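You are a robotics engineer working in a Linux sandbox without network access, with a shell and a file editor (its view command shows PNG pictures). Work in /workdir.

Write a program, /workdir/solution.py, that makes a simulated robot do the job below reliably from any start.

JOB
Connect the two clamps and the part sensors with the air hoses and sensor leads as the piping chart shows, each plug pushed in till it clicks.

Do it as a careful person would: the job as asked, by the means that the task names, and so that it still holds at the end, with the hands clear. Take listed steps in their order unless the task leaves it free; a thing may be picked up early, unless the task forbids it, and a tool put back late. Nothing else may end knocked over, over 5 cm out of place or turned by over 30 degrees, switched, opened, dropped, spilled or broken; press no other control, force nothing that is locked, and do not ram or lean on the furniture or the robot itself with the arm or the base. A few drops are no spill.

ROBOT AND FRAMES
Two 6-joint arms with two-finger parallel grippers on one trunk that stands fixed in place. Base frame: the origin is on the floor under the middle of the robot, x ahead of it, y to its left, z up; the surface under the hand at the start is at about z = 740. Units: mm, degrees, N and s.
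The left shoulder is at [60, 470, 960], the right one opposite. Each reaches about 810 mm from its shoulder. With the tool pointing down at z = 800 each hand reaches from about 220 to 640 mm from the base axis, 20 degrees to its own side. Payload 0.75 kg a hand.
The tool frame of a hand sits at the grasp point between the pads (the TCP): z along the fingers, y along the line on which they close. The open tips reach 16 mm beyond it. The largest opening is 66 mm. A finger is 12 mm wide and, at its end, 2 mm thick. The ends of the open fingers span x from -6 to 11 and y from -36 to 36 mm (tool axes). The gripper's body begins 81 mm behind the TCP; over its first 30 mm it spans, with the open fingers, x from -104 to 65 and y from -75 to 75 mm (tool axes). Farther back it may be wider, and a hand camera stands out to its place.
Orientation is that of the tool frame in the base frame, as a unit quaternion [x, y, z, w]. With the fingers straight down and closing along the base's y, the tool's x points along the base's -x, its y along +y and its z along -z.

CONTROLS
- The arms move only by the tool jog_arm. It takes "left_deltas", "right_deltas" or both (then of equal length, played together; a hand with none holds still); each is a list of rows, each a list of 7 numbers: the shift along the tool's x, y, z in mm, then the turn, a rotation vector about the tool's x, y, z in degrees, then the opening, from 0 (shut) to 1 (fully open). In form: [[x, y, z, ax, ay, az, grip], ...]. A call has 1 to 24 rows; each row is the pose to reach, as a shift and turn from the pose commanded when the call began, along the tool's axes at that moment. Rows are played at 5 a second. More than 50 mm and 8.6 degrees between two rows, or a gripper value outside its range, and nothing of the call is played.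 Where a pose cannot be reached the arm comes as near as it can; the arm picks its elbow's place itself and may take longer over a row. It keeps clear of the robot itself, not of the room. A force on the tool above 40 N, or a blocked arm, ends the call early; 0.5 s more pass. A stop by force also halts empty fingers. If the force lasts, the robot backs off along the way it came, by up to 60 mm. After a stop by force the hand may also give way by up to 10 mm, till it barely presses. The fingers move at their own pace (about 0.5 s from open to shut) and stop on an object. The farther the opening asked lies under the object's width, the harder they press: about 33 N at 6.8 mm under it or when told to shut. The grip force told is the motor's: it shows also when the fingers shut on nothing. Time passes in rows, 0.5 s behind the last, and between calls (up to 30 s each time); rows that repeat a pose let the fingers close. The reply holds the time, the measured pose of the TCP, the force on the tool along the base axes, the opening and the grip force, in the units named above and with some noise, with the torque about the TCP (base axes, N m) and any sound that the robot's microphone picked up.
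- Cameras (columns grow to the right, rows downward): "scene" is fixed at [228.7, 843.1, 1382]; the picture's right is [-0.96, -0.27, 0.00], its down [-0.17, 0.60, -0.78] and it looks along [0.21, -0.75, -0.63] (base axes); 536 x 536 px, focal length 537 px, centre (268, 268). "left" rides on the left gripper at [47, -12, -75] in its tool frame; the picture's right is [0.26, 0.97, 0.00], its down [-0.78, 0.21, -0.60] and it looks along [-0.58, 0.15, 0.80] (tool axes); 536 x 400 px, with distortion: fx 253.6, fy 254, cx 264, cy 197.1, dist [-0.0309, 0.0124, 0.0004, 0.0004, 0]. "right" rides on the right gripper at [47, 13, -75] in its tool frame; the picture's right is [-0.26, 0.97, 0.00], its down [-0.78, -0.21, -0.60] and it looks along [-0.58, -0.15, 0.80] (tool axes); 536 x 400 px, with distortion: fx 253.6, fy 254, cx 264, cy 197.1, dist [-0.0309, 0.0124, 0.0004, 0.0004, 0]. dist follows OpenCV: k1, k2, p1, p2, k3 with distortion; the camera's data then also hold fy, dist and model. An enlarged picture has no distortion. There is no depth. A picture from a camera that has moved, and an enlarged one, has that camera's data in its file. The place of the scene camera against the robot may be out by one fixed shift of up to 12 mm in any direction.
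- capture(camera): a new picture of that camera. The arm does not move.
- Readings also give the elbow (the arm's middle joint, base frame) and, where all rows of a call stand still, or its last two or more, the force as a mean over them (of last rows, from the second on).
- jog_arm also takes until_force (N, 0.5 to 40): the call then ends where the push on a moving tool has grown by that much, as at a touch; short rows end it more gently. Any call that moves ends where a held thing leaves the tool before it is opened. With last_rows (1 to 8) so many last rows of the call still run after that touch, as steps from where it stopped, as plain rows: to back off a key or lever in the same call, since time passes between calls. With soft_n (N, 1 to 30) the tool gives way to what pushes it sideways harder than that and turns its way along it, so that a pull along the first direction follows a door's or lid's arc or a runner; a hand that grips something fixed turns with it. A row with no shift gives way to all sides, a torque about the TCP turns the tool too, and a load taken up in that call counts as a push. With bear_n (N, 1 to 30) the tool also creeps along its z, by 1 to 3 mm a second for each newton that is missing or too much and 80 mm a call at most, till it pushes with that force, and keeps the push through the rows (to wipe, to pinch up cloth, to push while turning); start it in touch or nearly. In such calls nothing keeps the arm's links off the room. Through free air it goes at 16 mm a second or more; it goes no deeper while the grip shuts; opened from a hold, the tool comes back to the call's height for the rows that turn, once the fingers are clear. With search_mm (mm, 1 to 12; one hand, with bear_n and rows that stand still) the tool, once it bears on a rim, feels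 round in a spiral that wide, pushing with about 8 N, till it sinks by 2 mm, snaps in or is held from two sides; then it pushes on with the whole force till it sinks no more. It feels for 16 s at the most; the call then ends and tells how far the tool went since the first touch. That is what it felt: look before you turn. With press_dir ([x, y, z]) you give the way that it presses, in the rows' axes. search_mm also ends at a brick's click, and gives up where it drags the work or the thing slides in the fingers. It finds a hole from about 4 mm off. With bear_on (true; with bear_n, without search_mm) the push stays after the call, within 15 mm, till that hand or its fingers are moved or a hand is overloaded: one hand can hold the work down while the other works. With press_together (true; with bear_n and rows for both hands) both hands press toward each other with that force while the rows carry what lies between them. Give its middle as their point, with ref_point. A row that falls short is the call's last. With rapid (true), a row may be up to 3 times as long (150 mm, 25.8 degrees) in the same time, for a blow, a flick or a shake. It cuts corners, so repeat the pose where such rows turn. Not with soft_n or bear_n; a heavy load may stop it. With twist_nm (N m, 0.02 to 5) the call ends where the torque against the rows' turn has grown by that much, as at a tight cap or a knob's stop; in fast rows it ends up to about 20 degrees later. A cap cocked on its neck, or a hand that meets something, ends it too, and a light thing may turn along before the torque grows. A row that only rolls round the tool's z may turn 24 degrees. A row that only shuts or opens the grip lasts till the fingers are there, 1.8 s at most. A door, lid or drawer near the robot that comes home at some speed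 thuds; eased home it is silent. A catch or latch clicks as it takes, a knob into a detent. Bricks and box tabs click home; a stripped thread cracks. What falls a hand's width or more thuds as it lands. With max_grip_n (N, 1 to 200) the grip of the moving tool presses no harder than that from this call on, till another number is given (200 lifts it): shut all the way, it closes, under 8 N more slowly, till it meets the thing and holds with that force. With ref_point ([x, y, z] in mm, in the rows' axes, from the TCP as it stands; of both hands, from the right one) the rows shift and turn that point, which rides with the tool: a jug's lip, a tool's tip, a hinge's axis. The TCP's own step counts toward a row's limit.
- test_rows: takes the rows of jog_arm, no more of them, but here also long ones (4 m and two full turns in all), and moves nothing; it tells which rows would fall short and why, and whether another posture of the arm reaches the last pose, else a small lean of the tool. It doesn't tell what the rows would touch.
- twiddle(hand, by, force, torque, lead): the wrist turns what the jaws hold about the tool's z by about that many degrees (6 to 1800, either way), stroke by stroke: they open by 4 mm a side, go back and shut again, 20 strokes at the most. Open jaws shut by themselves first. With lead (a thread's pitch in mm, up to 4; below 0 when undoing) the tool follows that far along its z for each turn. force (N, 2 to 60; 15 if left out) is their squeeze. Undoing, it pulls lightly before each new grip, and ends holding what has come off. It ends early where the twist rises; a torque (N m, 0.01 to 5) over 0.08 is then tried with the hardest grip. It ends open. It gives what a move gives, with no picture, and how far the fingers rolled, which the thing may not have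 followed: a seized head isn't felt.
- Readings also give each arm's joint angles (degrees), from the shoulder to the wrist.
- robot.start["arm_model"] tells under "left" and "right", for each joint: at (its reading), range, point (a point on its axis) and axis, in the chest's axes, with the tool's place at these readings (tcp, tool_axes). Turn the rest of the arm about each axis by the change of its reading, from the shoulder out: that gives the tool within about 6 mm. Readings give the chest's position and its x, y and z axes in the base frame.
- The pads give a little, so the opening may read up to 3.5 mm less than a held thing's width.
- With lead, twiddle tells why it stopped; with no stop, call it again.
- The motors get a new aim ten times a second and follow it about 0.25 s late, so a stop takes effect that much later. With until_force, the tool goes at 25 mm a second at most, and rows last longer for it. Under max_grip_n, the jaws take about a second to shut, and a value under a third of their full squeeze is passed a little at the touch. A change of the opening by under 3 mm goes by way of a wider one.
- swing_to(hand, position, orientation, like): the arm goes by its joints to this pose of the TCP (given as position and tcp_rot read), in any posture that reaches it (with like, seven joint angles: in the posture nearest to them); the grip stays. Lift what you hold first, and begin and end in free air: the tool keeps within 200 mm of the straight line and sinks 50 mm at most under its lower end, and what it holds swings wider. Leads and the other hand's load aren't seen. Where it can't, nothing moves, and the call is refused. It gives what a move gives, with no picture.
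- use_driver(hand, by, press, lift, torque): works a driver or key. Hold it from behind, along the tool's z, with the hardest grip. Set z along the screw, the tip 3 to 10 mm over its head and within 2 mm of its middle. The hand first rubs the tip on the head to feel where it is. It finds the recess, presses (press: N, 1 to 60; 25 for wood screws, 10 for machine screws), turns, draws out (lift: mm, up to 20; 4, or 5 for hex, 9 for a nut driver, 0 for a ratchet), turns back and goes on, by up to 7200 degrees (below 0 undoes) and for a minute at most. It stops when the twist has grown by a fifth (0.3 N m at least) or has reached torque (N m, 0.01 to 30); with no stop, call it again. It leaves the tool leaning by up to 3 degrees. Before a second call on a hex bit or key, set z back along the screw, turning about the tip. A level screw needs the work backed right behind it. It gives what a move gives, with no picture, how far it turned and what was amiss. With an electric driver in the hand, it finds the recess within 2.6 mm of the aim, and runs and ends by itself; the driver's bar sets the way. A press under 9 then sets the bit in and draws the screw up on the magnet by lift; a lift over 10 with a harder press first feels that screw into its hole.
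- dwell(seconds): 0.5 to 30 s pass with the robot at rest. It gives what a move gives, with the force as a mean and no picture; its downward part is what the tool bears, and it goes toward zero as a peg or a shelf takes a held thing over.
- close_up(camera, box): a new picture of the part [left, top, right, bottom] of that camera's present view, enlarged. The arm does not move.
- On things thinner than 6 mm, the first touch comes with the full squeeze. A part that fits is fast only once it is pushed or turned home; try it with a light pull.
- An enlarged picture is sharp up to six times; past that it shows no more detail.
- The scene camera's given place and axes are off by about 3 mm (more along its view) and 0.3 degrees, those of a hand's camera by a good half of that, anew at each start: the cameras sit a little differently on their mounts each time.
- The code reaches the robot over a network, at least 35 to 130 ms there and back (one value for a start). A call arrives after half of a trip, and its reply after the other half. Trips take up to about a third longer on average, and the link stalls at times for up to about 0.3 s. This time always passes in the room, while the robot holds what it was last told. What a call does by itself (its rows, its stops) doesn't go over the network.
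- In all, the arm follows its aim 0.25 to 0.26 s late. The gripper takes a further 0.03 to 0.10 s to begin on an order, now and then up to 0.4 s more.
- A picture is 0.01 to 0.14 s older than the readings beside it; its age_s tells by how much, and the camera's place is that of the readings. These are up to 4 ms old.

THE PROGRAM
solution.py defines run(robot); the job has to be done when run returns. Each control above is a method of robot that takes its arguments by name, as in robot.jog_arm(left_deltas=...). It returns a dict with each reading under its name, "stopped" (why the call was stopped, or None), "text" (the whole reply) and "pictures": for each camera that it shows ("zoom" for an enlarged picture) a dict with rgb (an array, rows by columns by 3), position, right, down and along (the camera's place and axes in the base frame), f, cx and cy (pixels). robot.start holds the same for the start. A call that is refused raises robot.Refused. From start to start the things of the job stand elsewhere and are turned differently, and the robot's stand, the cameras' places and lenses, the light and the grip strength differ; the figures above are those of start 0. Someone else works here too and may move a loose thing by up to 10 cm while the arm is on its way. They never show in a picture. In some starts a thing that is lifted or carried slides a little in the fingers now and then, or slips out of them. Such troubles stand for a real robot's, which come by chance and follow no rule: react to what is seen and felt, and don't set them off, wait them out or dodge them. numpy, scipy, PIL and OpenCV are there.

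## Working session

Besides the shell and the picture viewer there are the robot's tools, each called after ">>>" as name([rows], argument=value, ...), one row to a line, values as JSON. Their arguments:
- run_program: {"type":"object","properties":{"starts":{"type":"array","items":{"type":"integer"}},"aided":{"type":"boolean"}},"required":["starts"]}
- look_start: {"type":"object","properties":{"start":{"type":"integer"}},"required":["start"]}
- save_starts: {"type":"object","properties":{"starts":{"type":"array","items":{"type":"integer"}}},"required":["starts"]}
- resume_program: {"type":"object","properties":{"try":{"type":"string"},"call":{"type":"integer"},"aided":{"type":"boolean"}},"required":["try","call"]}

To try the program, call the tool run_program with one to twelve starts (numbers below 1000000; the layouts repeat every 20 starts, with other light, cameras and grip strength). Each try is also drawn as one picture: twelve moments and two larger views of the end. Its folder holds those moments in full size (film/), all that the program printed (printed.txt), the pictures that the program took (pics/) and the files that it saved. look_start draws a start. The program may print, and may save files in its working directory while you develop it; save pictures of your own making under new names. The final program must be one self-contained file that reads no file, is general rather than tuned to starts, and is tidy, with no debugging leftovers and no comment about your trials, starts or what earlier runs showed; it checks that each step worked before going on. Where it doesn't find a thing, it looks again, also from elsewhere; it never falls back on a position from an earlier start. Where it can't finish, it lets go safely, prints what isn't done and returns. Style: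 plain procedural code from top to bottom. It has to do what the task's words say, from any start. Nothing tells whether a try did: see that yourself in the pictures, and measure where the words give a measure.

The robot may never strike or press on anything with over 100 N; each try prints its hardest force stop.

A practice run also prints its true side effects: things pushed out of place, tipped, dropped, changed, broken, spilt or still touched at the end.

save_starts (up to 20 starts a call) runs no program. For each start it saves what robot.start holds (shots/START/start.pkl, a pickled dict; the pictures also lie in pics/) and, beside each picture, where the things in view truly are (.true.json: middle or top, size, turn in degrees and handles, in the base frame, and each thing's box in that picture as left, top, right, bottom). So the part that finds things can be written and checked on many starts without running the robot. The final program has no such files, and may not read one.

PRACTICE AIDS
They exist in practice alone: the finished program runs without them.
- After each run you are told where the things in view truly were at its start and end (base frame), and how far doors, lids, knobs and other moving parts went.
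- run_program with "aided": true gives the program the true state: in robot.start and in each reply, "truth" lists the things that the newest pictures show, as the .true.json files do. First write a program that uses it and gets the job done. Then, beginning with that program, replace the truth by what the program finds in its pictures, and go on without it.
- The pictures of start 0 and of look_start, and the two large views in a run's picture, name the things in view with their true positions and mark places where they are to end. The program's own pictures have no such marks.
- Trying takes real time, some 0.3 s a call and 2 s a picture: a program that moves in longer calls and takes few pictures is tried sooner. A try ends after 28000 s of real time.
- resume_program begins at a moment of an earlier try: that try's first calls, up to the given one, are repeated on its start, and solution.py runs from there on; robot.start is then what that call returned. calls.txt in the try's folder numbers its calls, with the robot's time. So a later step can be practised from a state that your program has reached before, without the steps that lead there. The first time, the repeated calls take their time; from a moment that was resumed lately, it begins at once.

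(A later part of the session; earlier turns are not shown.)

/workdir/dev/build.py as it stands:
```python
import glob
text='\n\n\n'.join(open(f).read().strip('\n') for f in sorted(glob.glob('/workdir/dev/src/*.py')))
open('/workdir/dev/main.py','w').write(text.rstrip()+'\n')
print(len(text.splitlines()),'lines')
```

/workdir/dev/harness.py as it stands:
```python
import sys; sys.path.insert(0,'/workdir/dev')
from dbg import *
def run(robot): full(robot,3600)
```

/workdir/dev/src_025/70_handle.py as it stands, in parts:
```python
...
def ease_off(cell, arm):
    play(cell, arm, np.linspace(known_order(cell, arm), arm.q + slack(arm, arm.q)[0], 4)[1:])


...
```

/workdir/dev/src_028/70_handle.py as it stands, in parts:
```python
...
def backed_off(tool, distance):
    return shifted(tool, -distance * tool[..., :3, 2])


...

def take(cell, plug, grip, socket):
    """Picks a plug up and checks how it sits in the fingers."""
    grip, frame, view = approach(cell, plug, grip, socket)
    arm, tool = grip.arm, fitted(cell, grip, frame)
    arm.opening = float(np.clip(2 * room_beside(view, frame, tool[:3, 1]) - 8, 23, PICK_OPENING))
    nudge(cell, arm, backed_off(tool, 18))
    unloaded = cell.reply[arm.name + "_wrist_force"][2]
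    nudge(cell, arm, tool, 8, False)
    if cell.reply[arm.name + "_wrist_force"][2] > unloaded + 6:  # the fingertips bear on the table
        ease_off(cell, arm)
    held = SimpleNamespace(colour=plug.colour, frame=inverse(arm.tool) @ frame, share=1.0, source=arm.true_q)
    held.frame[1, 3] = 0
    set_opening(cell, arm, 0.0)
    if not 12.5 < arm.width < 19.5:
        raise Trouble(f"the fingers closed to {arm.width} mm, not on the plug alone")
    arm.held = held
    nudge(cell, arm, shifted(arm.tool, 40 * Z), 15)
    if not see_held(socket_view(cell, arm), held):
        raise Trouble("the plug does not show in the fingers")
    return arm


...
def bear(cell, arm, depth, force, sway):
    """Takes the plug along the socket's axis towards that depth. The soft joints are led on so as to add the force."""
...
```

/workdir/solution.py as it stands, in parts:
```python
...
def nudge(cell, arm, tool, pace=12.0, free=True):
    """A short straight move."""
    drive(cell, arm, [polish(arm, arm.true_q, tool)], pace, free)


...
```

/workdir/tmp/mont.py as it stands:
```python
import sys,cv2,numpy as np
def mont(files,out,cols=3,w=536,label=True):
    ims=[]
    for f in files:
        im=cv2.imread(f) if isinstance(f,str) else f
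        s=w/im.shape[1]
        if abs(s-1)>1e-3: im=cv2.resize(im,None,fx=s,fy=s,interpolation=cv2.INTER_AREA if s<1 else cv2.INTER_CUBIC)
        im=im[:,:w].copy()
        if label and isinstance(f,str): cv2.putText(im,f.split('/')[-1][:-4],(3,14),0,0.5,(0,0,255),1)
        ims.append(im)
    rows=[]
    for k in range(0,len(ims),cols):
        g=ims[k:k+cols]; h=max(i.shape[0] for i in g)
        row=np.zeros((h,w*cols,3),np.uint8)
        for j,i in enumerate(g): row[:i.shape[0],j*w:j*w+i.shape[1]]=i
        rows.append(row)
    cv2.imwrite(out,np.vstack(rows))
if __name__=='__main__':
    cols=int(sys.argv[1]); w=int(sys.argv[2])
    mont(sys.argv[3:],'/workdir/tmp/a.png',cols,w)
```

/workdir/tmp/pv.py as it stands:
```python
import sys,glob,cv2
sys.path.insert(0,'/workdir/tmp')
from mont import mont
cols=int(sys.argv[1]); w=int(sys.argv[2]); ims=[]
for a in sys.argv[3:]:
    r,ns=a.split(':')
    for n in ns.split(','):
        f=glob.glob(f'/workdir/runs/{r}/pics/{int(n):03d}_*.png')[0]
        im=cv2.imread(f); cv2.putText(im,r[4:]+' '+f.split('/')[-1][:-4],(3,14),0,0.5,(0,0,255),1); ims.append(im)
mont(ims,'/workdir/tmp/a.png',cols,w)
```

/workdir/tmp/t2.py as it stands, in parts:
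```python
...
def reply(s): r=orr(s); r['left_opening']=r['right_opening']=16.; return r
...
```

```bash
cd /workdir && cat dev/dbg.py; ls runs/028_start50 | head -8; grep -n "" runs/028_start50/printed.txt | sed -n 1,70p | cut -c1-220
```

```text
"""dev helpers: logging wrappers"""
import sys,os,pickle,time,threading,copy
import numpy as np
import main as M
from main import *
np.set_printoptions(suppress=True,precision=1,linewidth=200)
def watchdog(sec):
    def f():
        print('WATCHDOG'); sys.stdout.flush(); os._exit(3)
    t=threading.Timer(sec,f); t.daemon=True; t.start()
S=SimpleNamespace(film=False,n=0,calls=0,truth=None,log=None,tag='',t0=time.time())
def log(*a):
    if S.log is None: S.log=open('log.txt','w')
    print(f'[c{S.calls} v{S.n} {time.time()-S.t0:.0f}s]',*a,file=S.log); S.log.flush()
class Proxy:
    def __init__(s,robot): s._r=robot; s.start=robot.start; s.Refused=robot.Refused
    def __getattr__(s,name):
        f=getattr(s._r,name)
        def g(**kw):
            S.calls+=1; r=f(**kw)
            if r.get('truth'): S.truth=r['truth']['things'] if isinstance(r['truth'],dict) else r['truth']
            if r.get('stopped') or r.get('heard'): log('  reply',name,r.get('stopped'),'| heard',r.get('heard'),[v for k,v in r.items() if 'went since' in k])
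            return r
        return g
def strip(view):
    d={k:v for k,v in vars(view).items() if k in('q','mount','focal','centre','bend','pose','rims','name','truth','tag','tool','plate','seated','plug')}
    d['rgb']=view.rgb.astype(np.uint8); d['armname']=view.arm.name; d['gains']=view.arm.gains; d['errors']=view.arm.errors.copy()
    d['free']=np.packbits(view.free>0.5)
    return d
def save(view): pickle.dump(strip(view),open(f'v{view.name:03d}.pkl','wb'))
def load(f):
    d=pickle.load(open(f,'rb')); v=SimpleNamespace(**d); v.rgb=v.rgb.astype(np.float32)
    v.free=np.unpackbits(v.free)[:v.rgb.shape[0]*v.rgb.shape[1]].reshape(v.rgb.shape[:2]).astype(np.float32)
    v.arm=SimpleNamespace(name=v.armname,gains=v.gains,errors=v.errors,calibrated=True)
    return v
def hook():
    tv,sp,dr=M.take_view,M.sight_plate,M.drive
    def take_view(cell,arm,box=None):
        S.truth=None; v=tv(cell,arm,box); S.n+=1; v.name=S.n; v.truth=S.truth; v.tag=S.tag; v.tool=arm.tool.copy(); v.plate=cell.plate.copy(); v.seated=list(cell.seated); save(v); return v
    def sight_plate(cell,view):
        old=view.pose.copy(); t=time.process_time(); ok=sp(cell,view); d=twist(inverse(old)@view.pose); view.plate=cell.plate.copy()
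        log('  sight',view.arm.name,'rims',view.rims,ok,'moved',np.degrees(d[:3]).round(2).tolist(),d[3:].round(1).tolist(),f'{time.process_time()-t:.1f}s'); save(view); return ok
    def drive(cell,arm,postures,pace=40.0,free=True):
        a=arm.tool[:3,3].copy(); dr(cell,arm,postures,pace,free); g=forward(arm,postures[-1])
        log('  drive',arm.name,g[:3,3].round().tolist(),'len',round(length(g[:3,3]-a)),'err',(arm.tool[:3,3]-g[:3,3]).round(1).tolist(),'dq',np.degrees(arm.true_q-postures[-1]).round(2).tolist(),'q',np.degrees(arm.true_q).round().tolist(),'F',cell.reply[arm.name+'_wrist_force'])
    jg,ic,sh,ss,be=M.command,M.inch,M.see_held,M.see_socket,M.bear; S.jogs=open('jogs.pkl','wb')
    def command(cell,arm,order,control,**o):
        try: jg(cell,arm,order,control,**o)
        finally:
            r=cell.reply; pickle.dump((S.calls,arm.name,arm.q,arm.order,r[arm.name+'_wrist_force'],r[arm.name+'_moment'],r['time'],S.tag,(arm.bias,arm.play)),S.jogs); S.jogs.flush()
            if 'like' in o: log('  swing',arm.name,np.degrees(order).round().tolist(),'dq',np.degrees(arm.q-order).round(1).tolist())
    def tipinfo(cell,arm): return ('tip',(tip_of(arm)-arm.held.mouth).round(1).tolist(),'tilt',np.degrees((arm.tool@arm.held.frame)[:2,2]).round(1).tolist(),'F',cell.reply[arm.name+'_wrist_force'])
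    def inch(cell,arm,h): ic(cell,arm,h); log('   inch',h,*tipinfo(cell,arm))
    def bear(cell,arm,d,f,s): be(cell,arm,d,f,s); log('   bear',round(d,1),f.round(1).tolist(),*tipinfo(cell,arm))
    M.bear=bear
    def see_held(view,held):
        ok=sh(view,held); a=held.frame[:3,2]; log('  held',round(held.share,2),apply(held.frame,STEM[held.colour]*Z),np.degrees([np.arctan2(a[0],a[2]),a[1]]),'w',view.arm.width); return ok
    def see_socket(cell,view,name,guess,span,held):
        m=ss(cell,view,name,guess,span,held); log('  socket',round(view.share,2),None if m is None else (m-socket_point(cell,name),'TIP',tip_of(view.arm)-m))
        if m is not None: S.mouth=m
        return m
    S.mouth=np.zeros(3)
    M.take_view,M.sight_plate,M.drive,M.command,M.inch,M.see_held,M.see_socket=take_view,sight_plate,drive,command,inch,see_held,see_socket
def hook2():
    """logs for the whole pipeline"""
    fl,pg,tk,ca,ins,lg,rec,sp,rb,pr=M.find_lines,M.plan_grip,M.take,M.carry,M.insert,M.let_go,M.recover,M.see_plug,M.room_beside,None
    def loc(cell,p): return apply(inverse(cell.plate),p).round().astype(int).tolist()
    def find_lines(cell,views,colour,least,spotted=None):
        t=time.process_time(); ends=fl(cell,views,colour,least,spotted); ix=lambda e:[id(x) for x in ends].index(id(e))
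        log('LINES',colour,[v.name for v in views],f'{time.process_time()-t:.1f}s')
        for k,p in enumerate(ends): log('    ',k,p.socket or '',round(p.score,2),'S' if p.sure else '-',loc(cell,p.point),p.axis.round(2).tolist(),'w',round(p.worth,1),*(('to',loc(cell,p.course[-1])) if p.mate is None else ('mate',ix(p.mate))))
        return ends
    lo,pf=M.line_offers,M.pull_free
    def line_offers(cell,*a):
        o=lo(cell,*a)
        for x in o: log('   offer',round(x.cost,1),x.plug.colour,loc(cell,x.plug.point),x.socket,round(x.grip.cost,1),None if x.spot is None else loc(cell,x.spot))
        return o
    def pull_free(cell,arm,spot):
        log('PULL',loc(cell,spot)); dr=M.drive; c=apply(cell.plate,np.array([-150,0.6*loc(cell,spot)[1],150]))
        def drive(cell,arm,ps,pace):
            if S.film:
                for k,p in enumerate(ps): dr(cell,arm,[p],pace); scene(cell,f'pull{k}',c,800)
            else: dr(cell,arm,ps,pace); scene(cell,'pull',c,800)
        M.drive=drive
        try: pf(cell,arm,spot)
        finally: M.drive=dr
    M.line_offers,M.pull_free=line_offers,pull_free
    def take(cell,plug,grip,socket):
        log('TAKE',socket,loc(cell,plug.point),plug.axis.round(2).tolist(),'cost',round(grip.cost,1),grip.arm.name,grip.lean,grip.side.round(2).tolist(),'t',cell.reply['time']); S.tag=f'take {socket}'; dump_state(cell); scene(cell,'take',apply(cell.plate,np.array([-80,0.6*loc(cell,plug.point)[1],50])),700)
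        arm=tk(cell,plug,grip,socket); pickle.dump(arm.held,open(f'held{S.calls:04d}.pkl','wb')); return arm
    def see_plug(view,plug):
        t=time.process_time(); f=sp(view,plug); view.plug=(plug.colour,plug.point,plug.axis); save(view)
        log('  near',None if f is None else (f[:3,3]-plug.point,round(np.degrees(np.arccos(min(1,f[:3,2]@plug.axis))))),f'{time.process_time()-t:.1f}s'); return f
    def room_beside(*a): r=rb(*a); log('  room',r); return r
    def insert(cell,arm,socket):
        S.tag='ins '+socket; log('INSERT',socket,'t',cell.reply['time']); ins(cell,arm,socket); log('SEATED',socket,'t',cell.reply['time']); S.tag='survey'
    def recover(cell):
        log('TROUBLE',repr(sys.exc_info()[1])); scene(cell,'trouble',cell.last.tool[:3,3]*[1,1,0]+[0,0,800],600); S.tag='recover'; rec(cell); S.tag='survey'
    M.find_lines,M.take,M.see_plug,M.room_beside,M.insert,M.recover=find_lines,take,see_plug,room_beside,insert,recover
    se=M.shows_empty
    def shows_empty(cell,views,name):
        r=se(cell,views,name); log('CHECK',name,r,[np.round(plug_likeness(v,SOCKET_COLOUR[name],socket_point(cell,name)+GRIP_BACK*Z,-Z),2).tolist() for v in views]); return r
    M.shows_empty=shows_empty
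    nc=M.new_cell
    def new_cell(robot): S.cell=nc(robot); return S.cell
    M.new_cell=new_cell
def full(robot,limit):
    watchdog(limit); hook(); hook2(); M.run(Proxy(robot)); cell=S.cell; import resource; log('END t',cell.reply['time'],'rss',resource.getrusage(0).ru_maxrss//1024,'cpu',round(time.process_time()))
    scene(cell,'end',apply(cell.plate,np.array([0,0,100])),700)
def truth_lines(t):
    """[(colour,[plug,plug])], plug: point (shoulder), axis"""
    out=[]; t=t or []
    for k,x in enumerate(t):
        if 'corners' in x and 'plug' not in x['name'] and x['name'].split()[0] in STEM:
            c=x['name'].split()[0]; ps=[]
            for y in t[k+1:k+3]:
                if 'plug' not in y['name']: break
                ce=np.array(y['centre'],float); co=np.array(x['corners'],float); half=y['size'][2]/2
                d=length(co-ce); e=co[np.abs(d-(half-2)).argmin()]; a=unit(ce-e)
                if np.abs(d-(half-2)).min()>5: continue
                ct=np.cos(np.radians(y['tilt'])); 
                if abs(ct)<0.9: a=np.r_[unit(a[:2])*np.sqrt(1-ct*ct),-ct]
                ps.append(SimpleNamespace(colour=c,axis=a,point=ce+a*(half-STEM[c]),centre=ce,tilt=y['tilt']))
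            out.append((c,ps))
    return out
def scene(cell,name,around=None,size=None):
    p0=cell.robot.start['pictures']['scene']
    if around is None: r=cell.robot.capture(camera='scene'); p=r['pictures']['scene']
    else:
        d=np.array(around)-p0['position']; z=d@p0['along']; u=p0['cx']+p0['f']*(d@p0['right'])/z; v=p0['cy']+p0['f']*(d@p0['down'])/z; h=min(267,p0['f']*size/2/z)
        u=np.clip(u,h,536-h); v=np.clip(v,h,536-h)
        r=cell.robot.close_up(camera='scene',box=[float(u-h),float(v-h),float(u+h),float(v+h)]); p=r['pictures']['zoom']
    cv2.imwrite(f's{S.calls:04d}_{name}.png',p['rgb'][:,:,::-1])
def dump_state(cell):
    pickle.dump((cell.sightings,cell.place,{n:(a.errors,a.gains) for n,a in cell.arms.items()},cell.seated,cell.rests),open(f'state{S.calls:04d}.pkl','wb'))
def load_state(cell,f):
    cell.sightings,cell.place,d,cell.seated,cell.rests=pickle.load(open(f,'rb')); cell.plate=plate_pose(cell.place)
    for n,a in cell.arms.items(): a.errors,a.gains=d[n]; a.calibrated=True
    take_reply(cell,cell.reply)
def jogs(run):
    f=open(f'/workdir/runs/{run}/jogs.pkl','rb'); out=[]
    while True:
        try: out.append(pickle.load(f))
        except EOFError: return out
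def resume(robot,run,call):
    import glob
    st=pickle.load(open(f'/workdir/shots/{int(run.split("start")[1])%20}/start.pkl','rb')); now=robot.start
    P=Proxy(robot); P.start=st; cell=M.new_cell(P); cell.reply={**st,**now}
    last=lambda pat:[f for f in sorted(glob.glob(f'/workdir/runs/{run}/{pat}*.pkl')) if int(f[-8:-4])<=call][-1]
    load_state(cell,last('state'))
    for c,name,q,aq,F,Mo,t,tag,lags in jogs(run):
        if c<=call: a=cell.arms[name]; a.order=aq; a.bias,a.play=lags; arm=a
    for a in cell.arms.values(): a.opening=0.0 if a.width<20 else FULL_OPENING
    try: held=pickle.load(open(last('held'),'rb'))
    except IndexError: held=None
    return cell,arm,held
calls.txt
film
film.png
held0042.pkl
held0068.pkl
held0101.pkl
held0132.pkl
held0165.pkl
1:All eight lines are connected.
```

```bash
cd /workdir && cat > tmp/takes2.py <<'EOF'
import sys,re,glob,numpy as np
rows=[]
for f in sorted(sum([glob.glob(f'/workdir/runs/{r}_start*/log.txt') for r in sys.argv[1:]],[])):
    run=f.split('/')[-2]
    L=open(f).read().split('\n')
    for i,l in enumerate(L):
        if '  room' in l:
            d=[x for x in L[i+1:i+6] if ' drive ' in x][:2]
            if len(d)<2: continue
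            g=lambda x,k:np.array(eval(re.search(k+r' (\[.*?\])',x)[1]))
            c=int(d[1].split()[0][2:])
            p=g(d[1],'(?:left|right)'); side=1 if ' left ' in d[1] else -1
            rows.append((run,c,*p,np.hypot(p[0]-60,p[1]-470*side),g(d[0],'err')[2],g(d[1],'err')[2],g(d[0],'F')[2],g(d[1],'F')[2]))
rows.sort(key=lambda r:-r[-1])
for r in rows[:40]: print(r[0],r[1],*[f'{x:.1f}' for x in r[2:]])
a=np.array([r[2:] for r in rows]); print(len(a)); print(np.percentile(a,[5,25,50,75,90,95,99],axis=0).round(1))
EOF
python3 tmp/takes2.py 024 025 028
```

```text
024_start3 439 256.0 -175.0 755.0 354.2 -0.8 5.4 4.0 28.5
028_start59 359 257.0 -252.0 756.0 293.8 -1.4 3.2 2.4 26.5
028_start59 233 409.0 -278.0 756.0 398.3 -1.4 5.0 3.3 25.6
025_start39 360 256.0 -252.0 756.0 293.2 -0.6 3.4 3.2 22.3
025_start39 235 409.0 -278.0 756.0 398.3 -0.5 3.7 3.5 22.1
028_start58 483 464.0 -180.0 755.0 497.3 -2.3 5.0 2.7 21.5
024_start8 299 246.0 470.0 757.0 186.0 0.1 4.4 1.9 21.4
025_start32 505 272.0 -55.0 754.0 466.0 -2.9 5.8 2.6 21.3
028_start57 362 234.0 -134.0 757.0 378.4 -0.7 5.3 2.5 21.3
024_start17 468 257.0 -163.0 755.0 364.8 -1.6 3.9 2.7 20.3
025_start32 358 305.0 -178.0 754.0 381.2 0.8 3.4 3.3 20.3
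025_start26 345 246.0 -191.0 757.0 335.3 -0.9 3.5 2.8 19.0
028_start53 288 259.0 349.0 757.0 232.9 -0.3 4.0 2.9 18.1
025_start39 297 236.0 276.0 758.0 261.9 -0.2 4.5 2.5 17.3
024_start0 323 259.0 451.0 755.0 199.9 0.5 2.8 2.8 16.8
025_start30 340 302.0 -133.0 758.0 414.9 -0.9 2.1 2.8 16.4
025_start26 262 298.0 -181.0 769.0 374.4 -0.5 4.4 1.8 15.9
024_start0 408 259.0 -288.0 757.0 269.7 -0.3 3.5 1.8 15.8
024_start17 345 233.0 -136.0 756.0 376.1 0.4 8.1 1.7 15.5
024_start3 227 407.0 -152.0 756.0 470.7 -1.3 2.1 2.8 15.4
028_start54 293 419.0 390.0 757.0 367.8 -1.3 4.8 2.3 15.2
025_start38 334 287.0 -105.0 754.0 429.8 -0.4 3.5 3.5 15.0
028_start56 357 279.0 -175.0 757.0 367.4 -1.1 1.9 2.1 14.9
028_start58 348 284.0 -107.0 754.0 426.6 -2.0 3.3 3.0 14.8
024_start13 346 254.0 -92.0 759.0 424.9 0.4 4.7 2.4 14.6
024_start14 337 307.0 -503.0 756.0 249.2 1.0 2.2 3.2 14.6
024_start0 531 256.0 -50.0 755.0 463.5 -2.7 4.9 1.5 14.5
024_start14 123 443.0 -410.0 768.0 387.7 0.2 4.8 1.4 14.4
025_start32 223 458.0 -164.0 754.0 502.0 -0.4 4.4 3.2 14.2
025_start38 461 460.0 -176.0 755.0 496.4 -0.8 3.9 1.8 14.2
025_start36 350 279.0 -174.0 756.0 368.2 -2.0 2.1 2.2 13.4
028_start53 367 254.0 -93.0 759.0 424.0 1.2 4.2 2.7 13.4
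024_start14 398 271.0 127.0 756.0 402.7 -1.0 0.6 2.1 12.9
028_start51 260 469.0 -186.0 757.0 497.9 -0.1 3.7 3.1 12.5
025_start36 480 344.0 -162.0 755.0 419.0 -1.2 2.4 2.5 12.4
025_start38 210 394.0 -101.0 754.0 497.7 -0.1 3.6 3.8 12.2
028_start55 293 300.0 93.0 754.0 446.9 -0.2 1.4 3.3 12.2
028_start57 296 420.0 98.0 757.0 517.7 0.1 3.1 3.1 12.2
028_start50 195 386.0 422.0 773.0 329.5 -0.4 2.7 2.5 11.9
025_start25 158 417.0 132.0 757.0 491.6 -0.1 2.9 3.4 11.6
465
[[ 2.720e+02 -5.104e+02  7.540e+02  2.843e+02 -1.900e+00 -1.300e+00
  -3.000e+00  1.700e+00]
 [ 3.420e+02 -2.750e+02  7.560e+02  3.641e+02 -8.000e-01 -4.000e-01
   1.800e+00  2.400e+00]
 [ 3.890e+02 -5.400e+01  7.610e+02  4.240e+02 -3.000e-01  3.000e-01
   2.200e+00  3.000e+00]
 [ 4.290e+02  1.310e+02  7.730e+02  5.040e+02  3.000e-01  1.400e+00
   2.700e+00  5.900e+00]
 [ 4.620e+02  3.696e+02  7.760e+02  5.612e+02  9.000e-01  2.900e+00
   3.200e+00  1.050e+01]
 [ 4.740e+02  4.258e+02  7.780e+02  5.799e+02  1.500e+00  4.300e+00
   3.400e+00  1.480e+01]
 [ 4.991e+02  4.960e+02  7.800e+02  6.192e+02  2.500e+00  5.500e+00
   3.800e+00  2.170e+01]]
```

```bash
cd /workdir && cp solution.py dev/final_029.py && cp -r dev/src dev/src_029 && ls runs/029_start65/pics | grep png | tr '\n' ' ' | sed 's/.png//g' | tail -c 760; echo; ls runs/029_start68/pics | grep png | tr '\n' ' ' | sed 's/.png//g' | tail -c 900
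```

```text
239_zoom 243_zoom 246_zoom 261_right 263_right 265_right 268_zoom 274_zoom 279_zoom 282_zoom 298_right 300_right 302_zoom 307_zoom 310_zoom 314_zoom 318_zoom 328_left 330_left 333_left 336_zoom 342_zoom 346_zoom 349_zoom 361_left 364_left 367_zoom 372_zoom 376_zoom 379_zoom 395_right 397_right 399_right 402_zoom 407_zoom 412_zoom 415_zoom 419_zoom 430_right 432_right 434_zoom 438_right 441_right 443_right 444_zoom 446_zoom 451_zoom 453_zoom 456_zoom 468_left 470_left 472_left 475_zoom 480_zoom 485_zoom 488_zoom 498_left 500_left 502_zoom 507_zoom 512_zoom 515_zoom 529_right 531_right 533_right 537_zoom 542_zoom 546_zoom 549_zoom 562_right 565_right 569_zoom 574_zoom 578_zoom 581_zoom 586_zoom 592_zoom 595_zoom 610_right 612_right 614_right 616_right 
om 167_left 170_left 172_left 176_zoom 181_zoom 185_zoom 189_zoom 204_left 206_left 208_zoom 214_zoom 218_zoom 221_zoom 225_zoom 238_right 241_right 244_right 246_zoom 252_zoom 254_zoom 257_zoom 270_right 272_right 275_zoom 281_zoom 284_zoom 287_zoom 291_zoom 302_left 304_left 306_left 309_zoom 313_left 315_left 317_left 319_left 322_zoom 328_zoom 334_zoom 338_zoom 351_left 353_left 355_zoom 358_zoom 363_zoom 365_zoom 368_zoom 380_left 383_right 385_right 388_zoom 394_zoom 398_zoom 401_zoom 414_right 416_right 420_zoom 425_zoom 427_zoom 430_zoom 445_left 447_left 449_left 451_zoom 456_zoom 462_zoom 465_zoom 480_left 482_left 484_left 485_zoom 487_left 488_zoom 491_left 493_left 497_zoom 502_zoom 504_zoom 507_zoom 511_zoom 524_right 526_right 528_right 530_right 533_zoom 539_zoom 542_zoom 545_zoom 557_right 560_right 562_zoom 568_zoom 572_zoom 575_zoom 590_left 592_left 594_left 596_left 
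```

```bash
cd /workdir && python3 tmp/pv.py 4 500 029_start65:430,432,434,438,441,443,444,446 029_start68:302,304,306,309,313,315,317,322 029_start68:480,482,484,485,487,488,491,493
```

```text
(no output)
```

View /workdir/tmp/a.png

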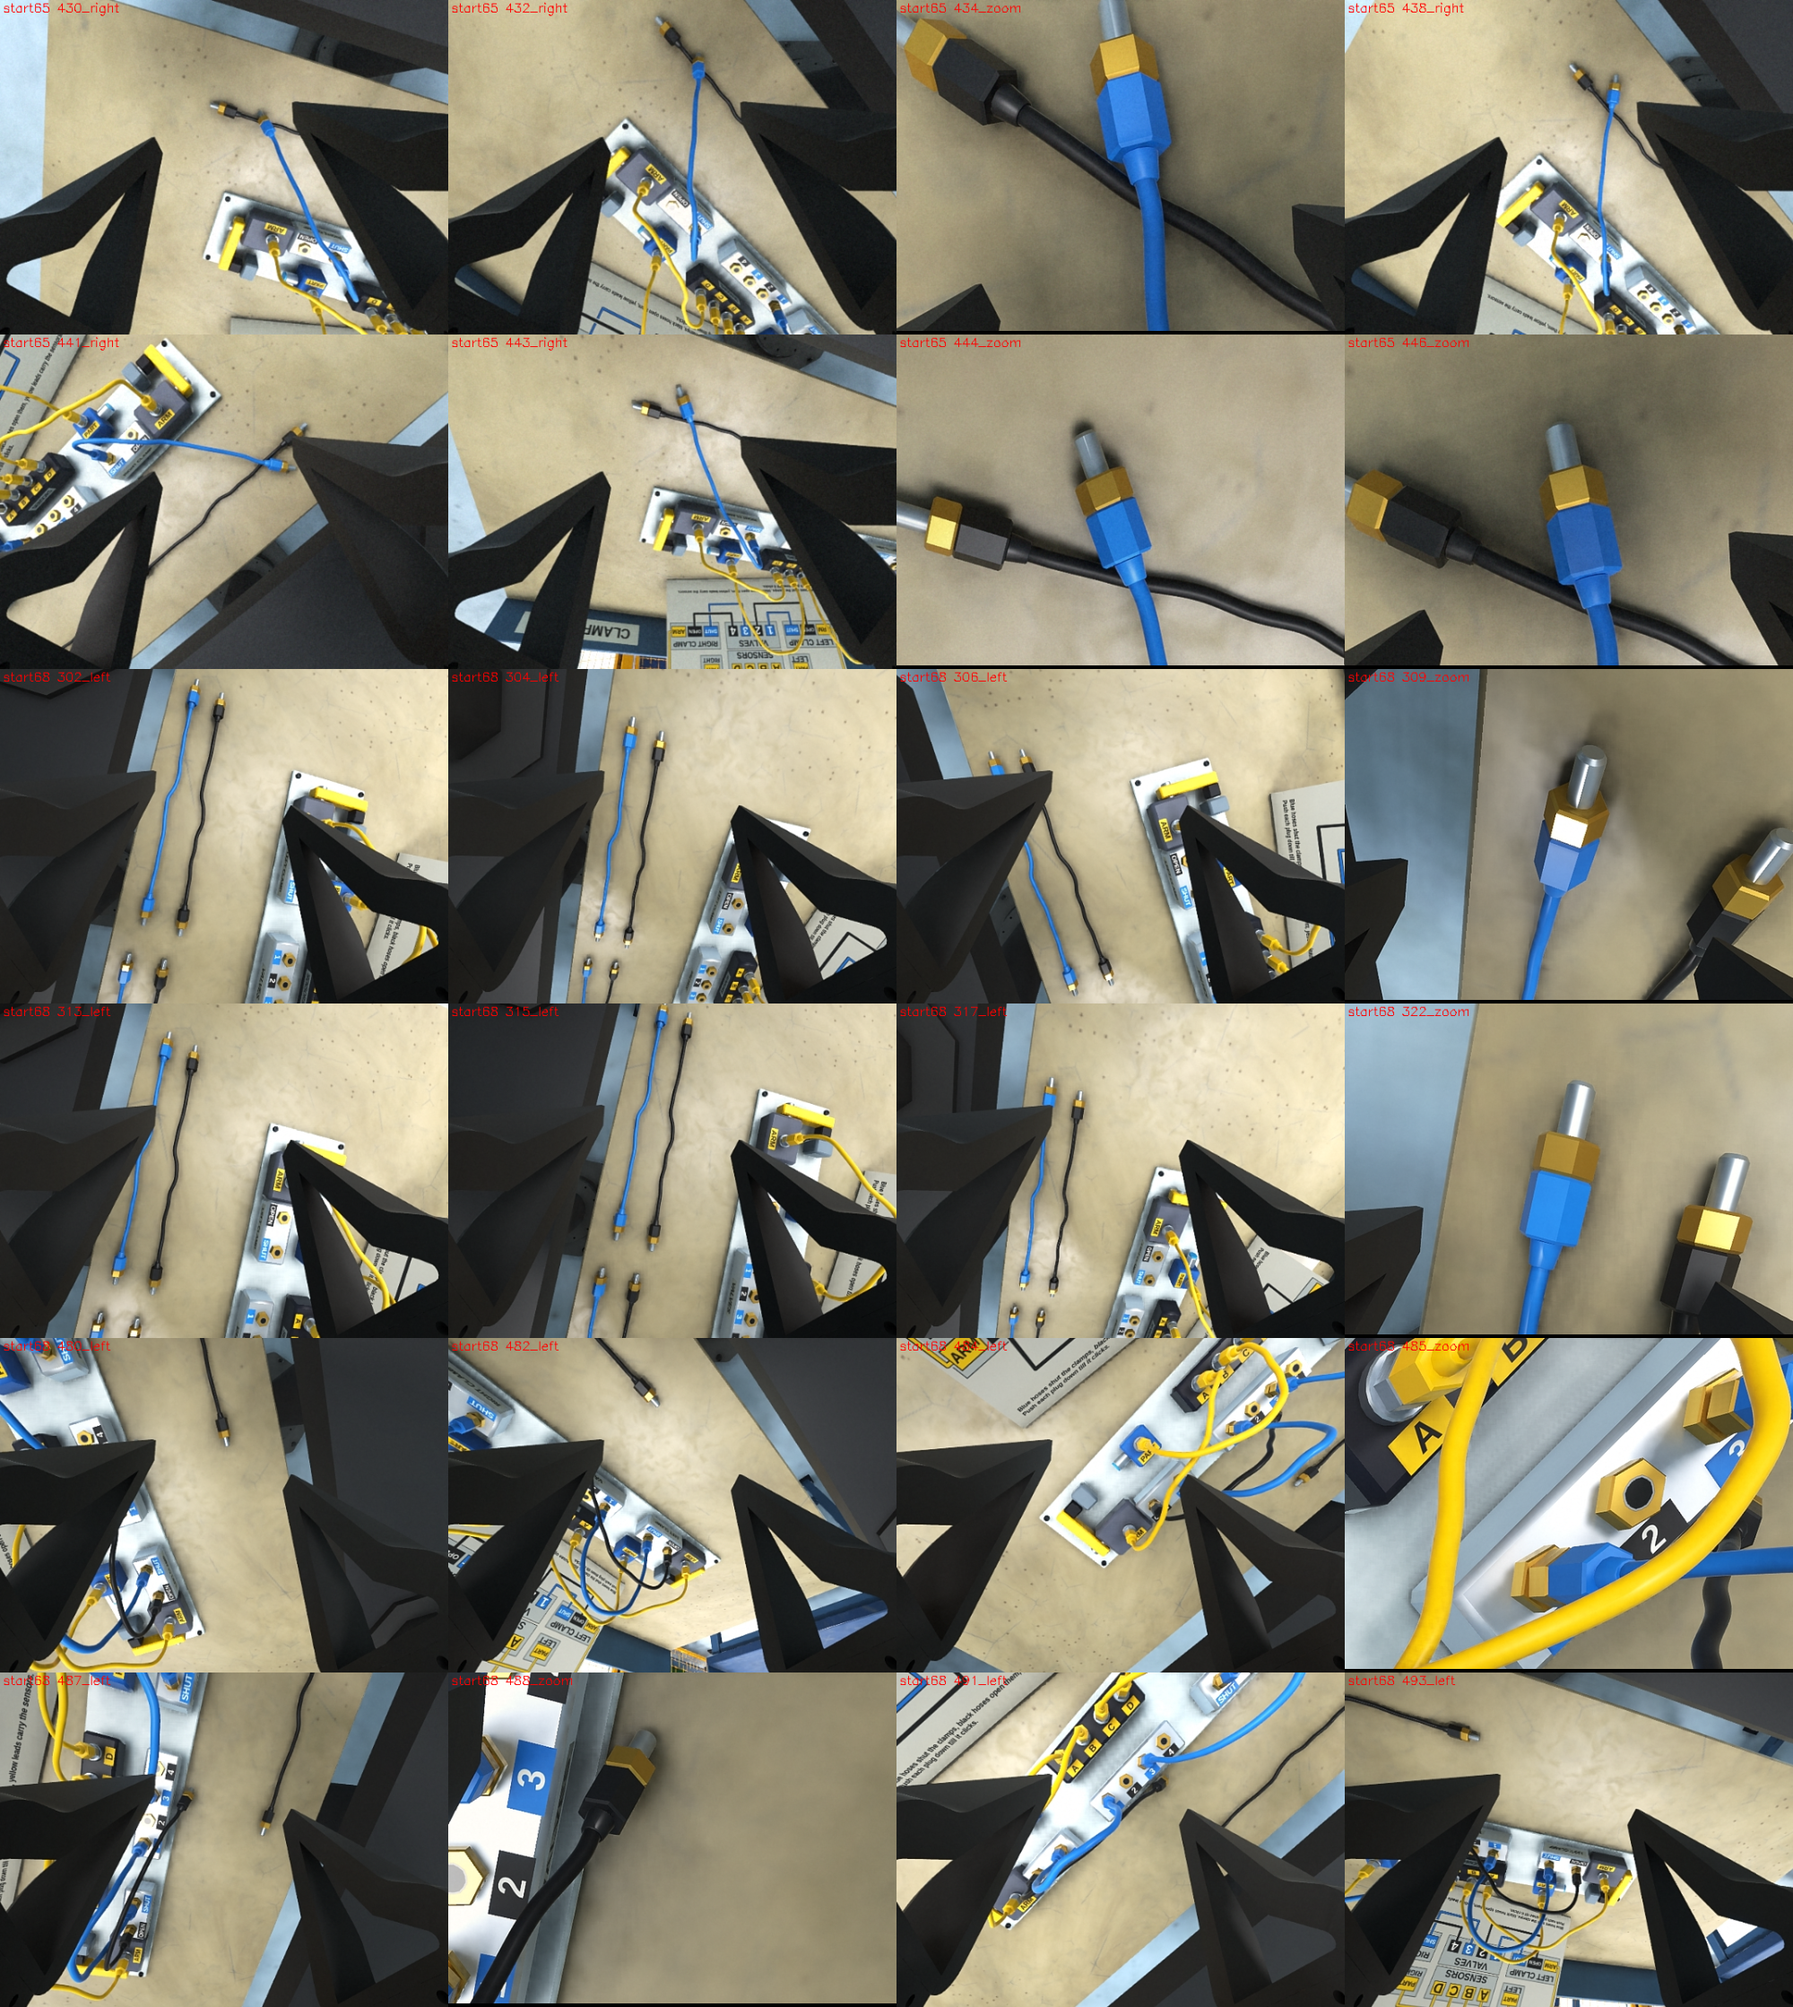

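```bash
cd /workdir && python3 - <<'EOF'
f='dev/src/70_handle.py'
s=open(f).read()
old='''    nudge(cell, arm, backed_off(tool, 18))
    unloaded = cell.reply[arm.name + "_wrist_force"][2]
    nudge(cell, arm, tool, 8, False)
    if cell.reply[arm.name + "_wrist_force"][2] > unloaded + 6:  # the fingertips bear on the table
        ease_off(cell, arm)
    held = '''
new='''    descend(cell, arm, tool)
    held = '''
assert old in s
s=s.replace(old,new)
old2='''def take(cell, plug, grip, socket):'''
new2='''def descend(cell, arm, tool):
    """Moves in along the fingers to that pose by short steps, and no farther than till the fingertips bear."""
    nudge(cell, arm, backed_off(tool, 18))
    unloaded = max(0.0, cell.reply[arm.name + "_wrist_force"][2])
    for distance, touch in ((6, 10), (3, 8), (0, 6)):
        nudge(cell, arm, backed_off(tool, distance), 8, False)
        if cell.reply[arm.name + "_wrist_force"][2] > unloaded + touch:
            ease_off(cell, arm)
            return


def take(cell, plug, grip, socket):'''
s=s.replace(old2,new2)
open(f,'w').write(s)
EOF
python3 dev/build.py && cp dev/harness.py solution.py && timeout 500 python3 tmp/t2.py 0 2>&1 | tail -5
```

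```text
1765 lines
left PART to B: the plug does not show in the fingers
Not plugged in: 1, 2, 3, 4, A, D, left SHUT, left OPEN, left ARM, right SHUT, right OPEN, right ARM
rows 1204
```

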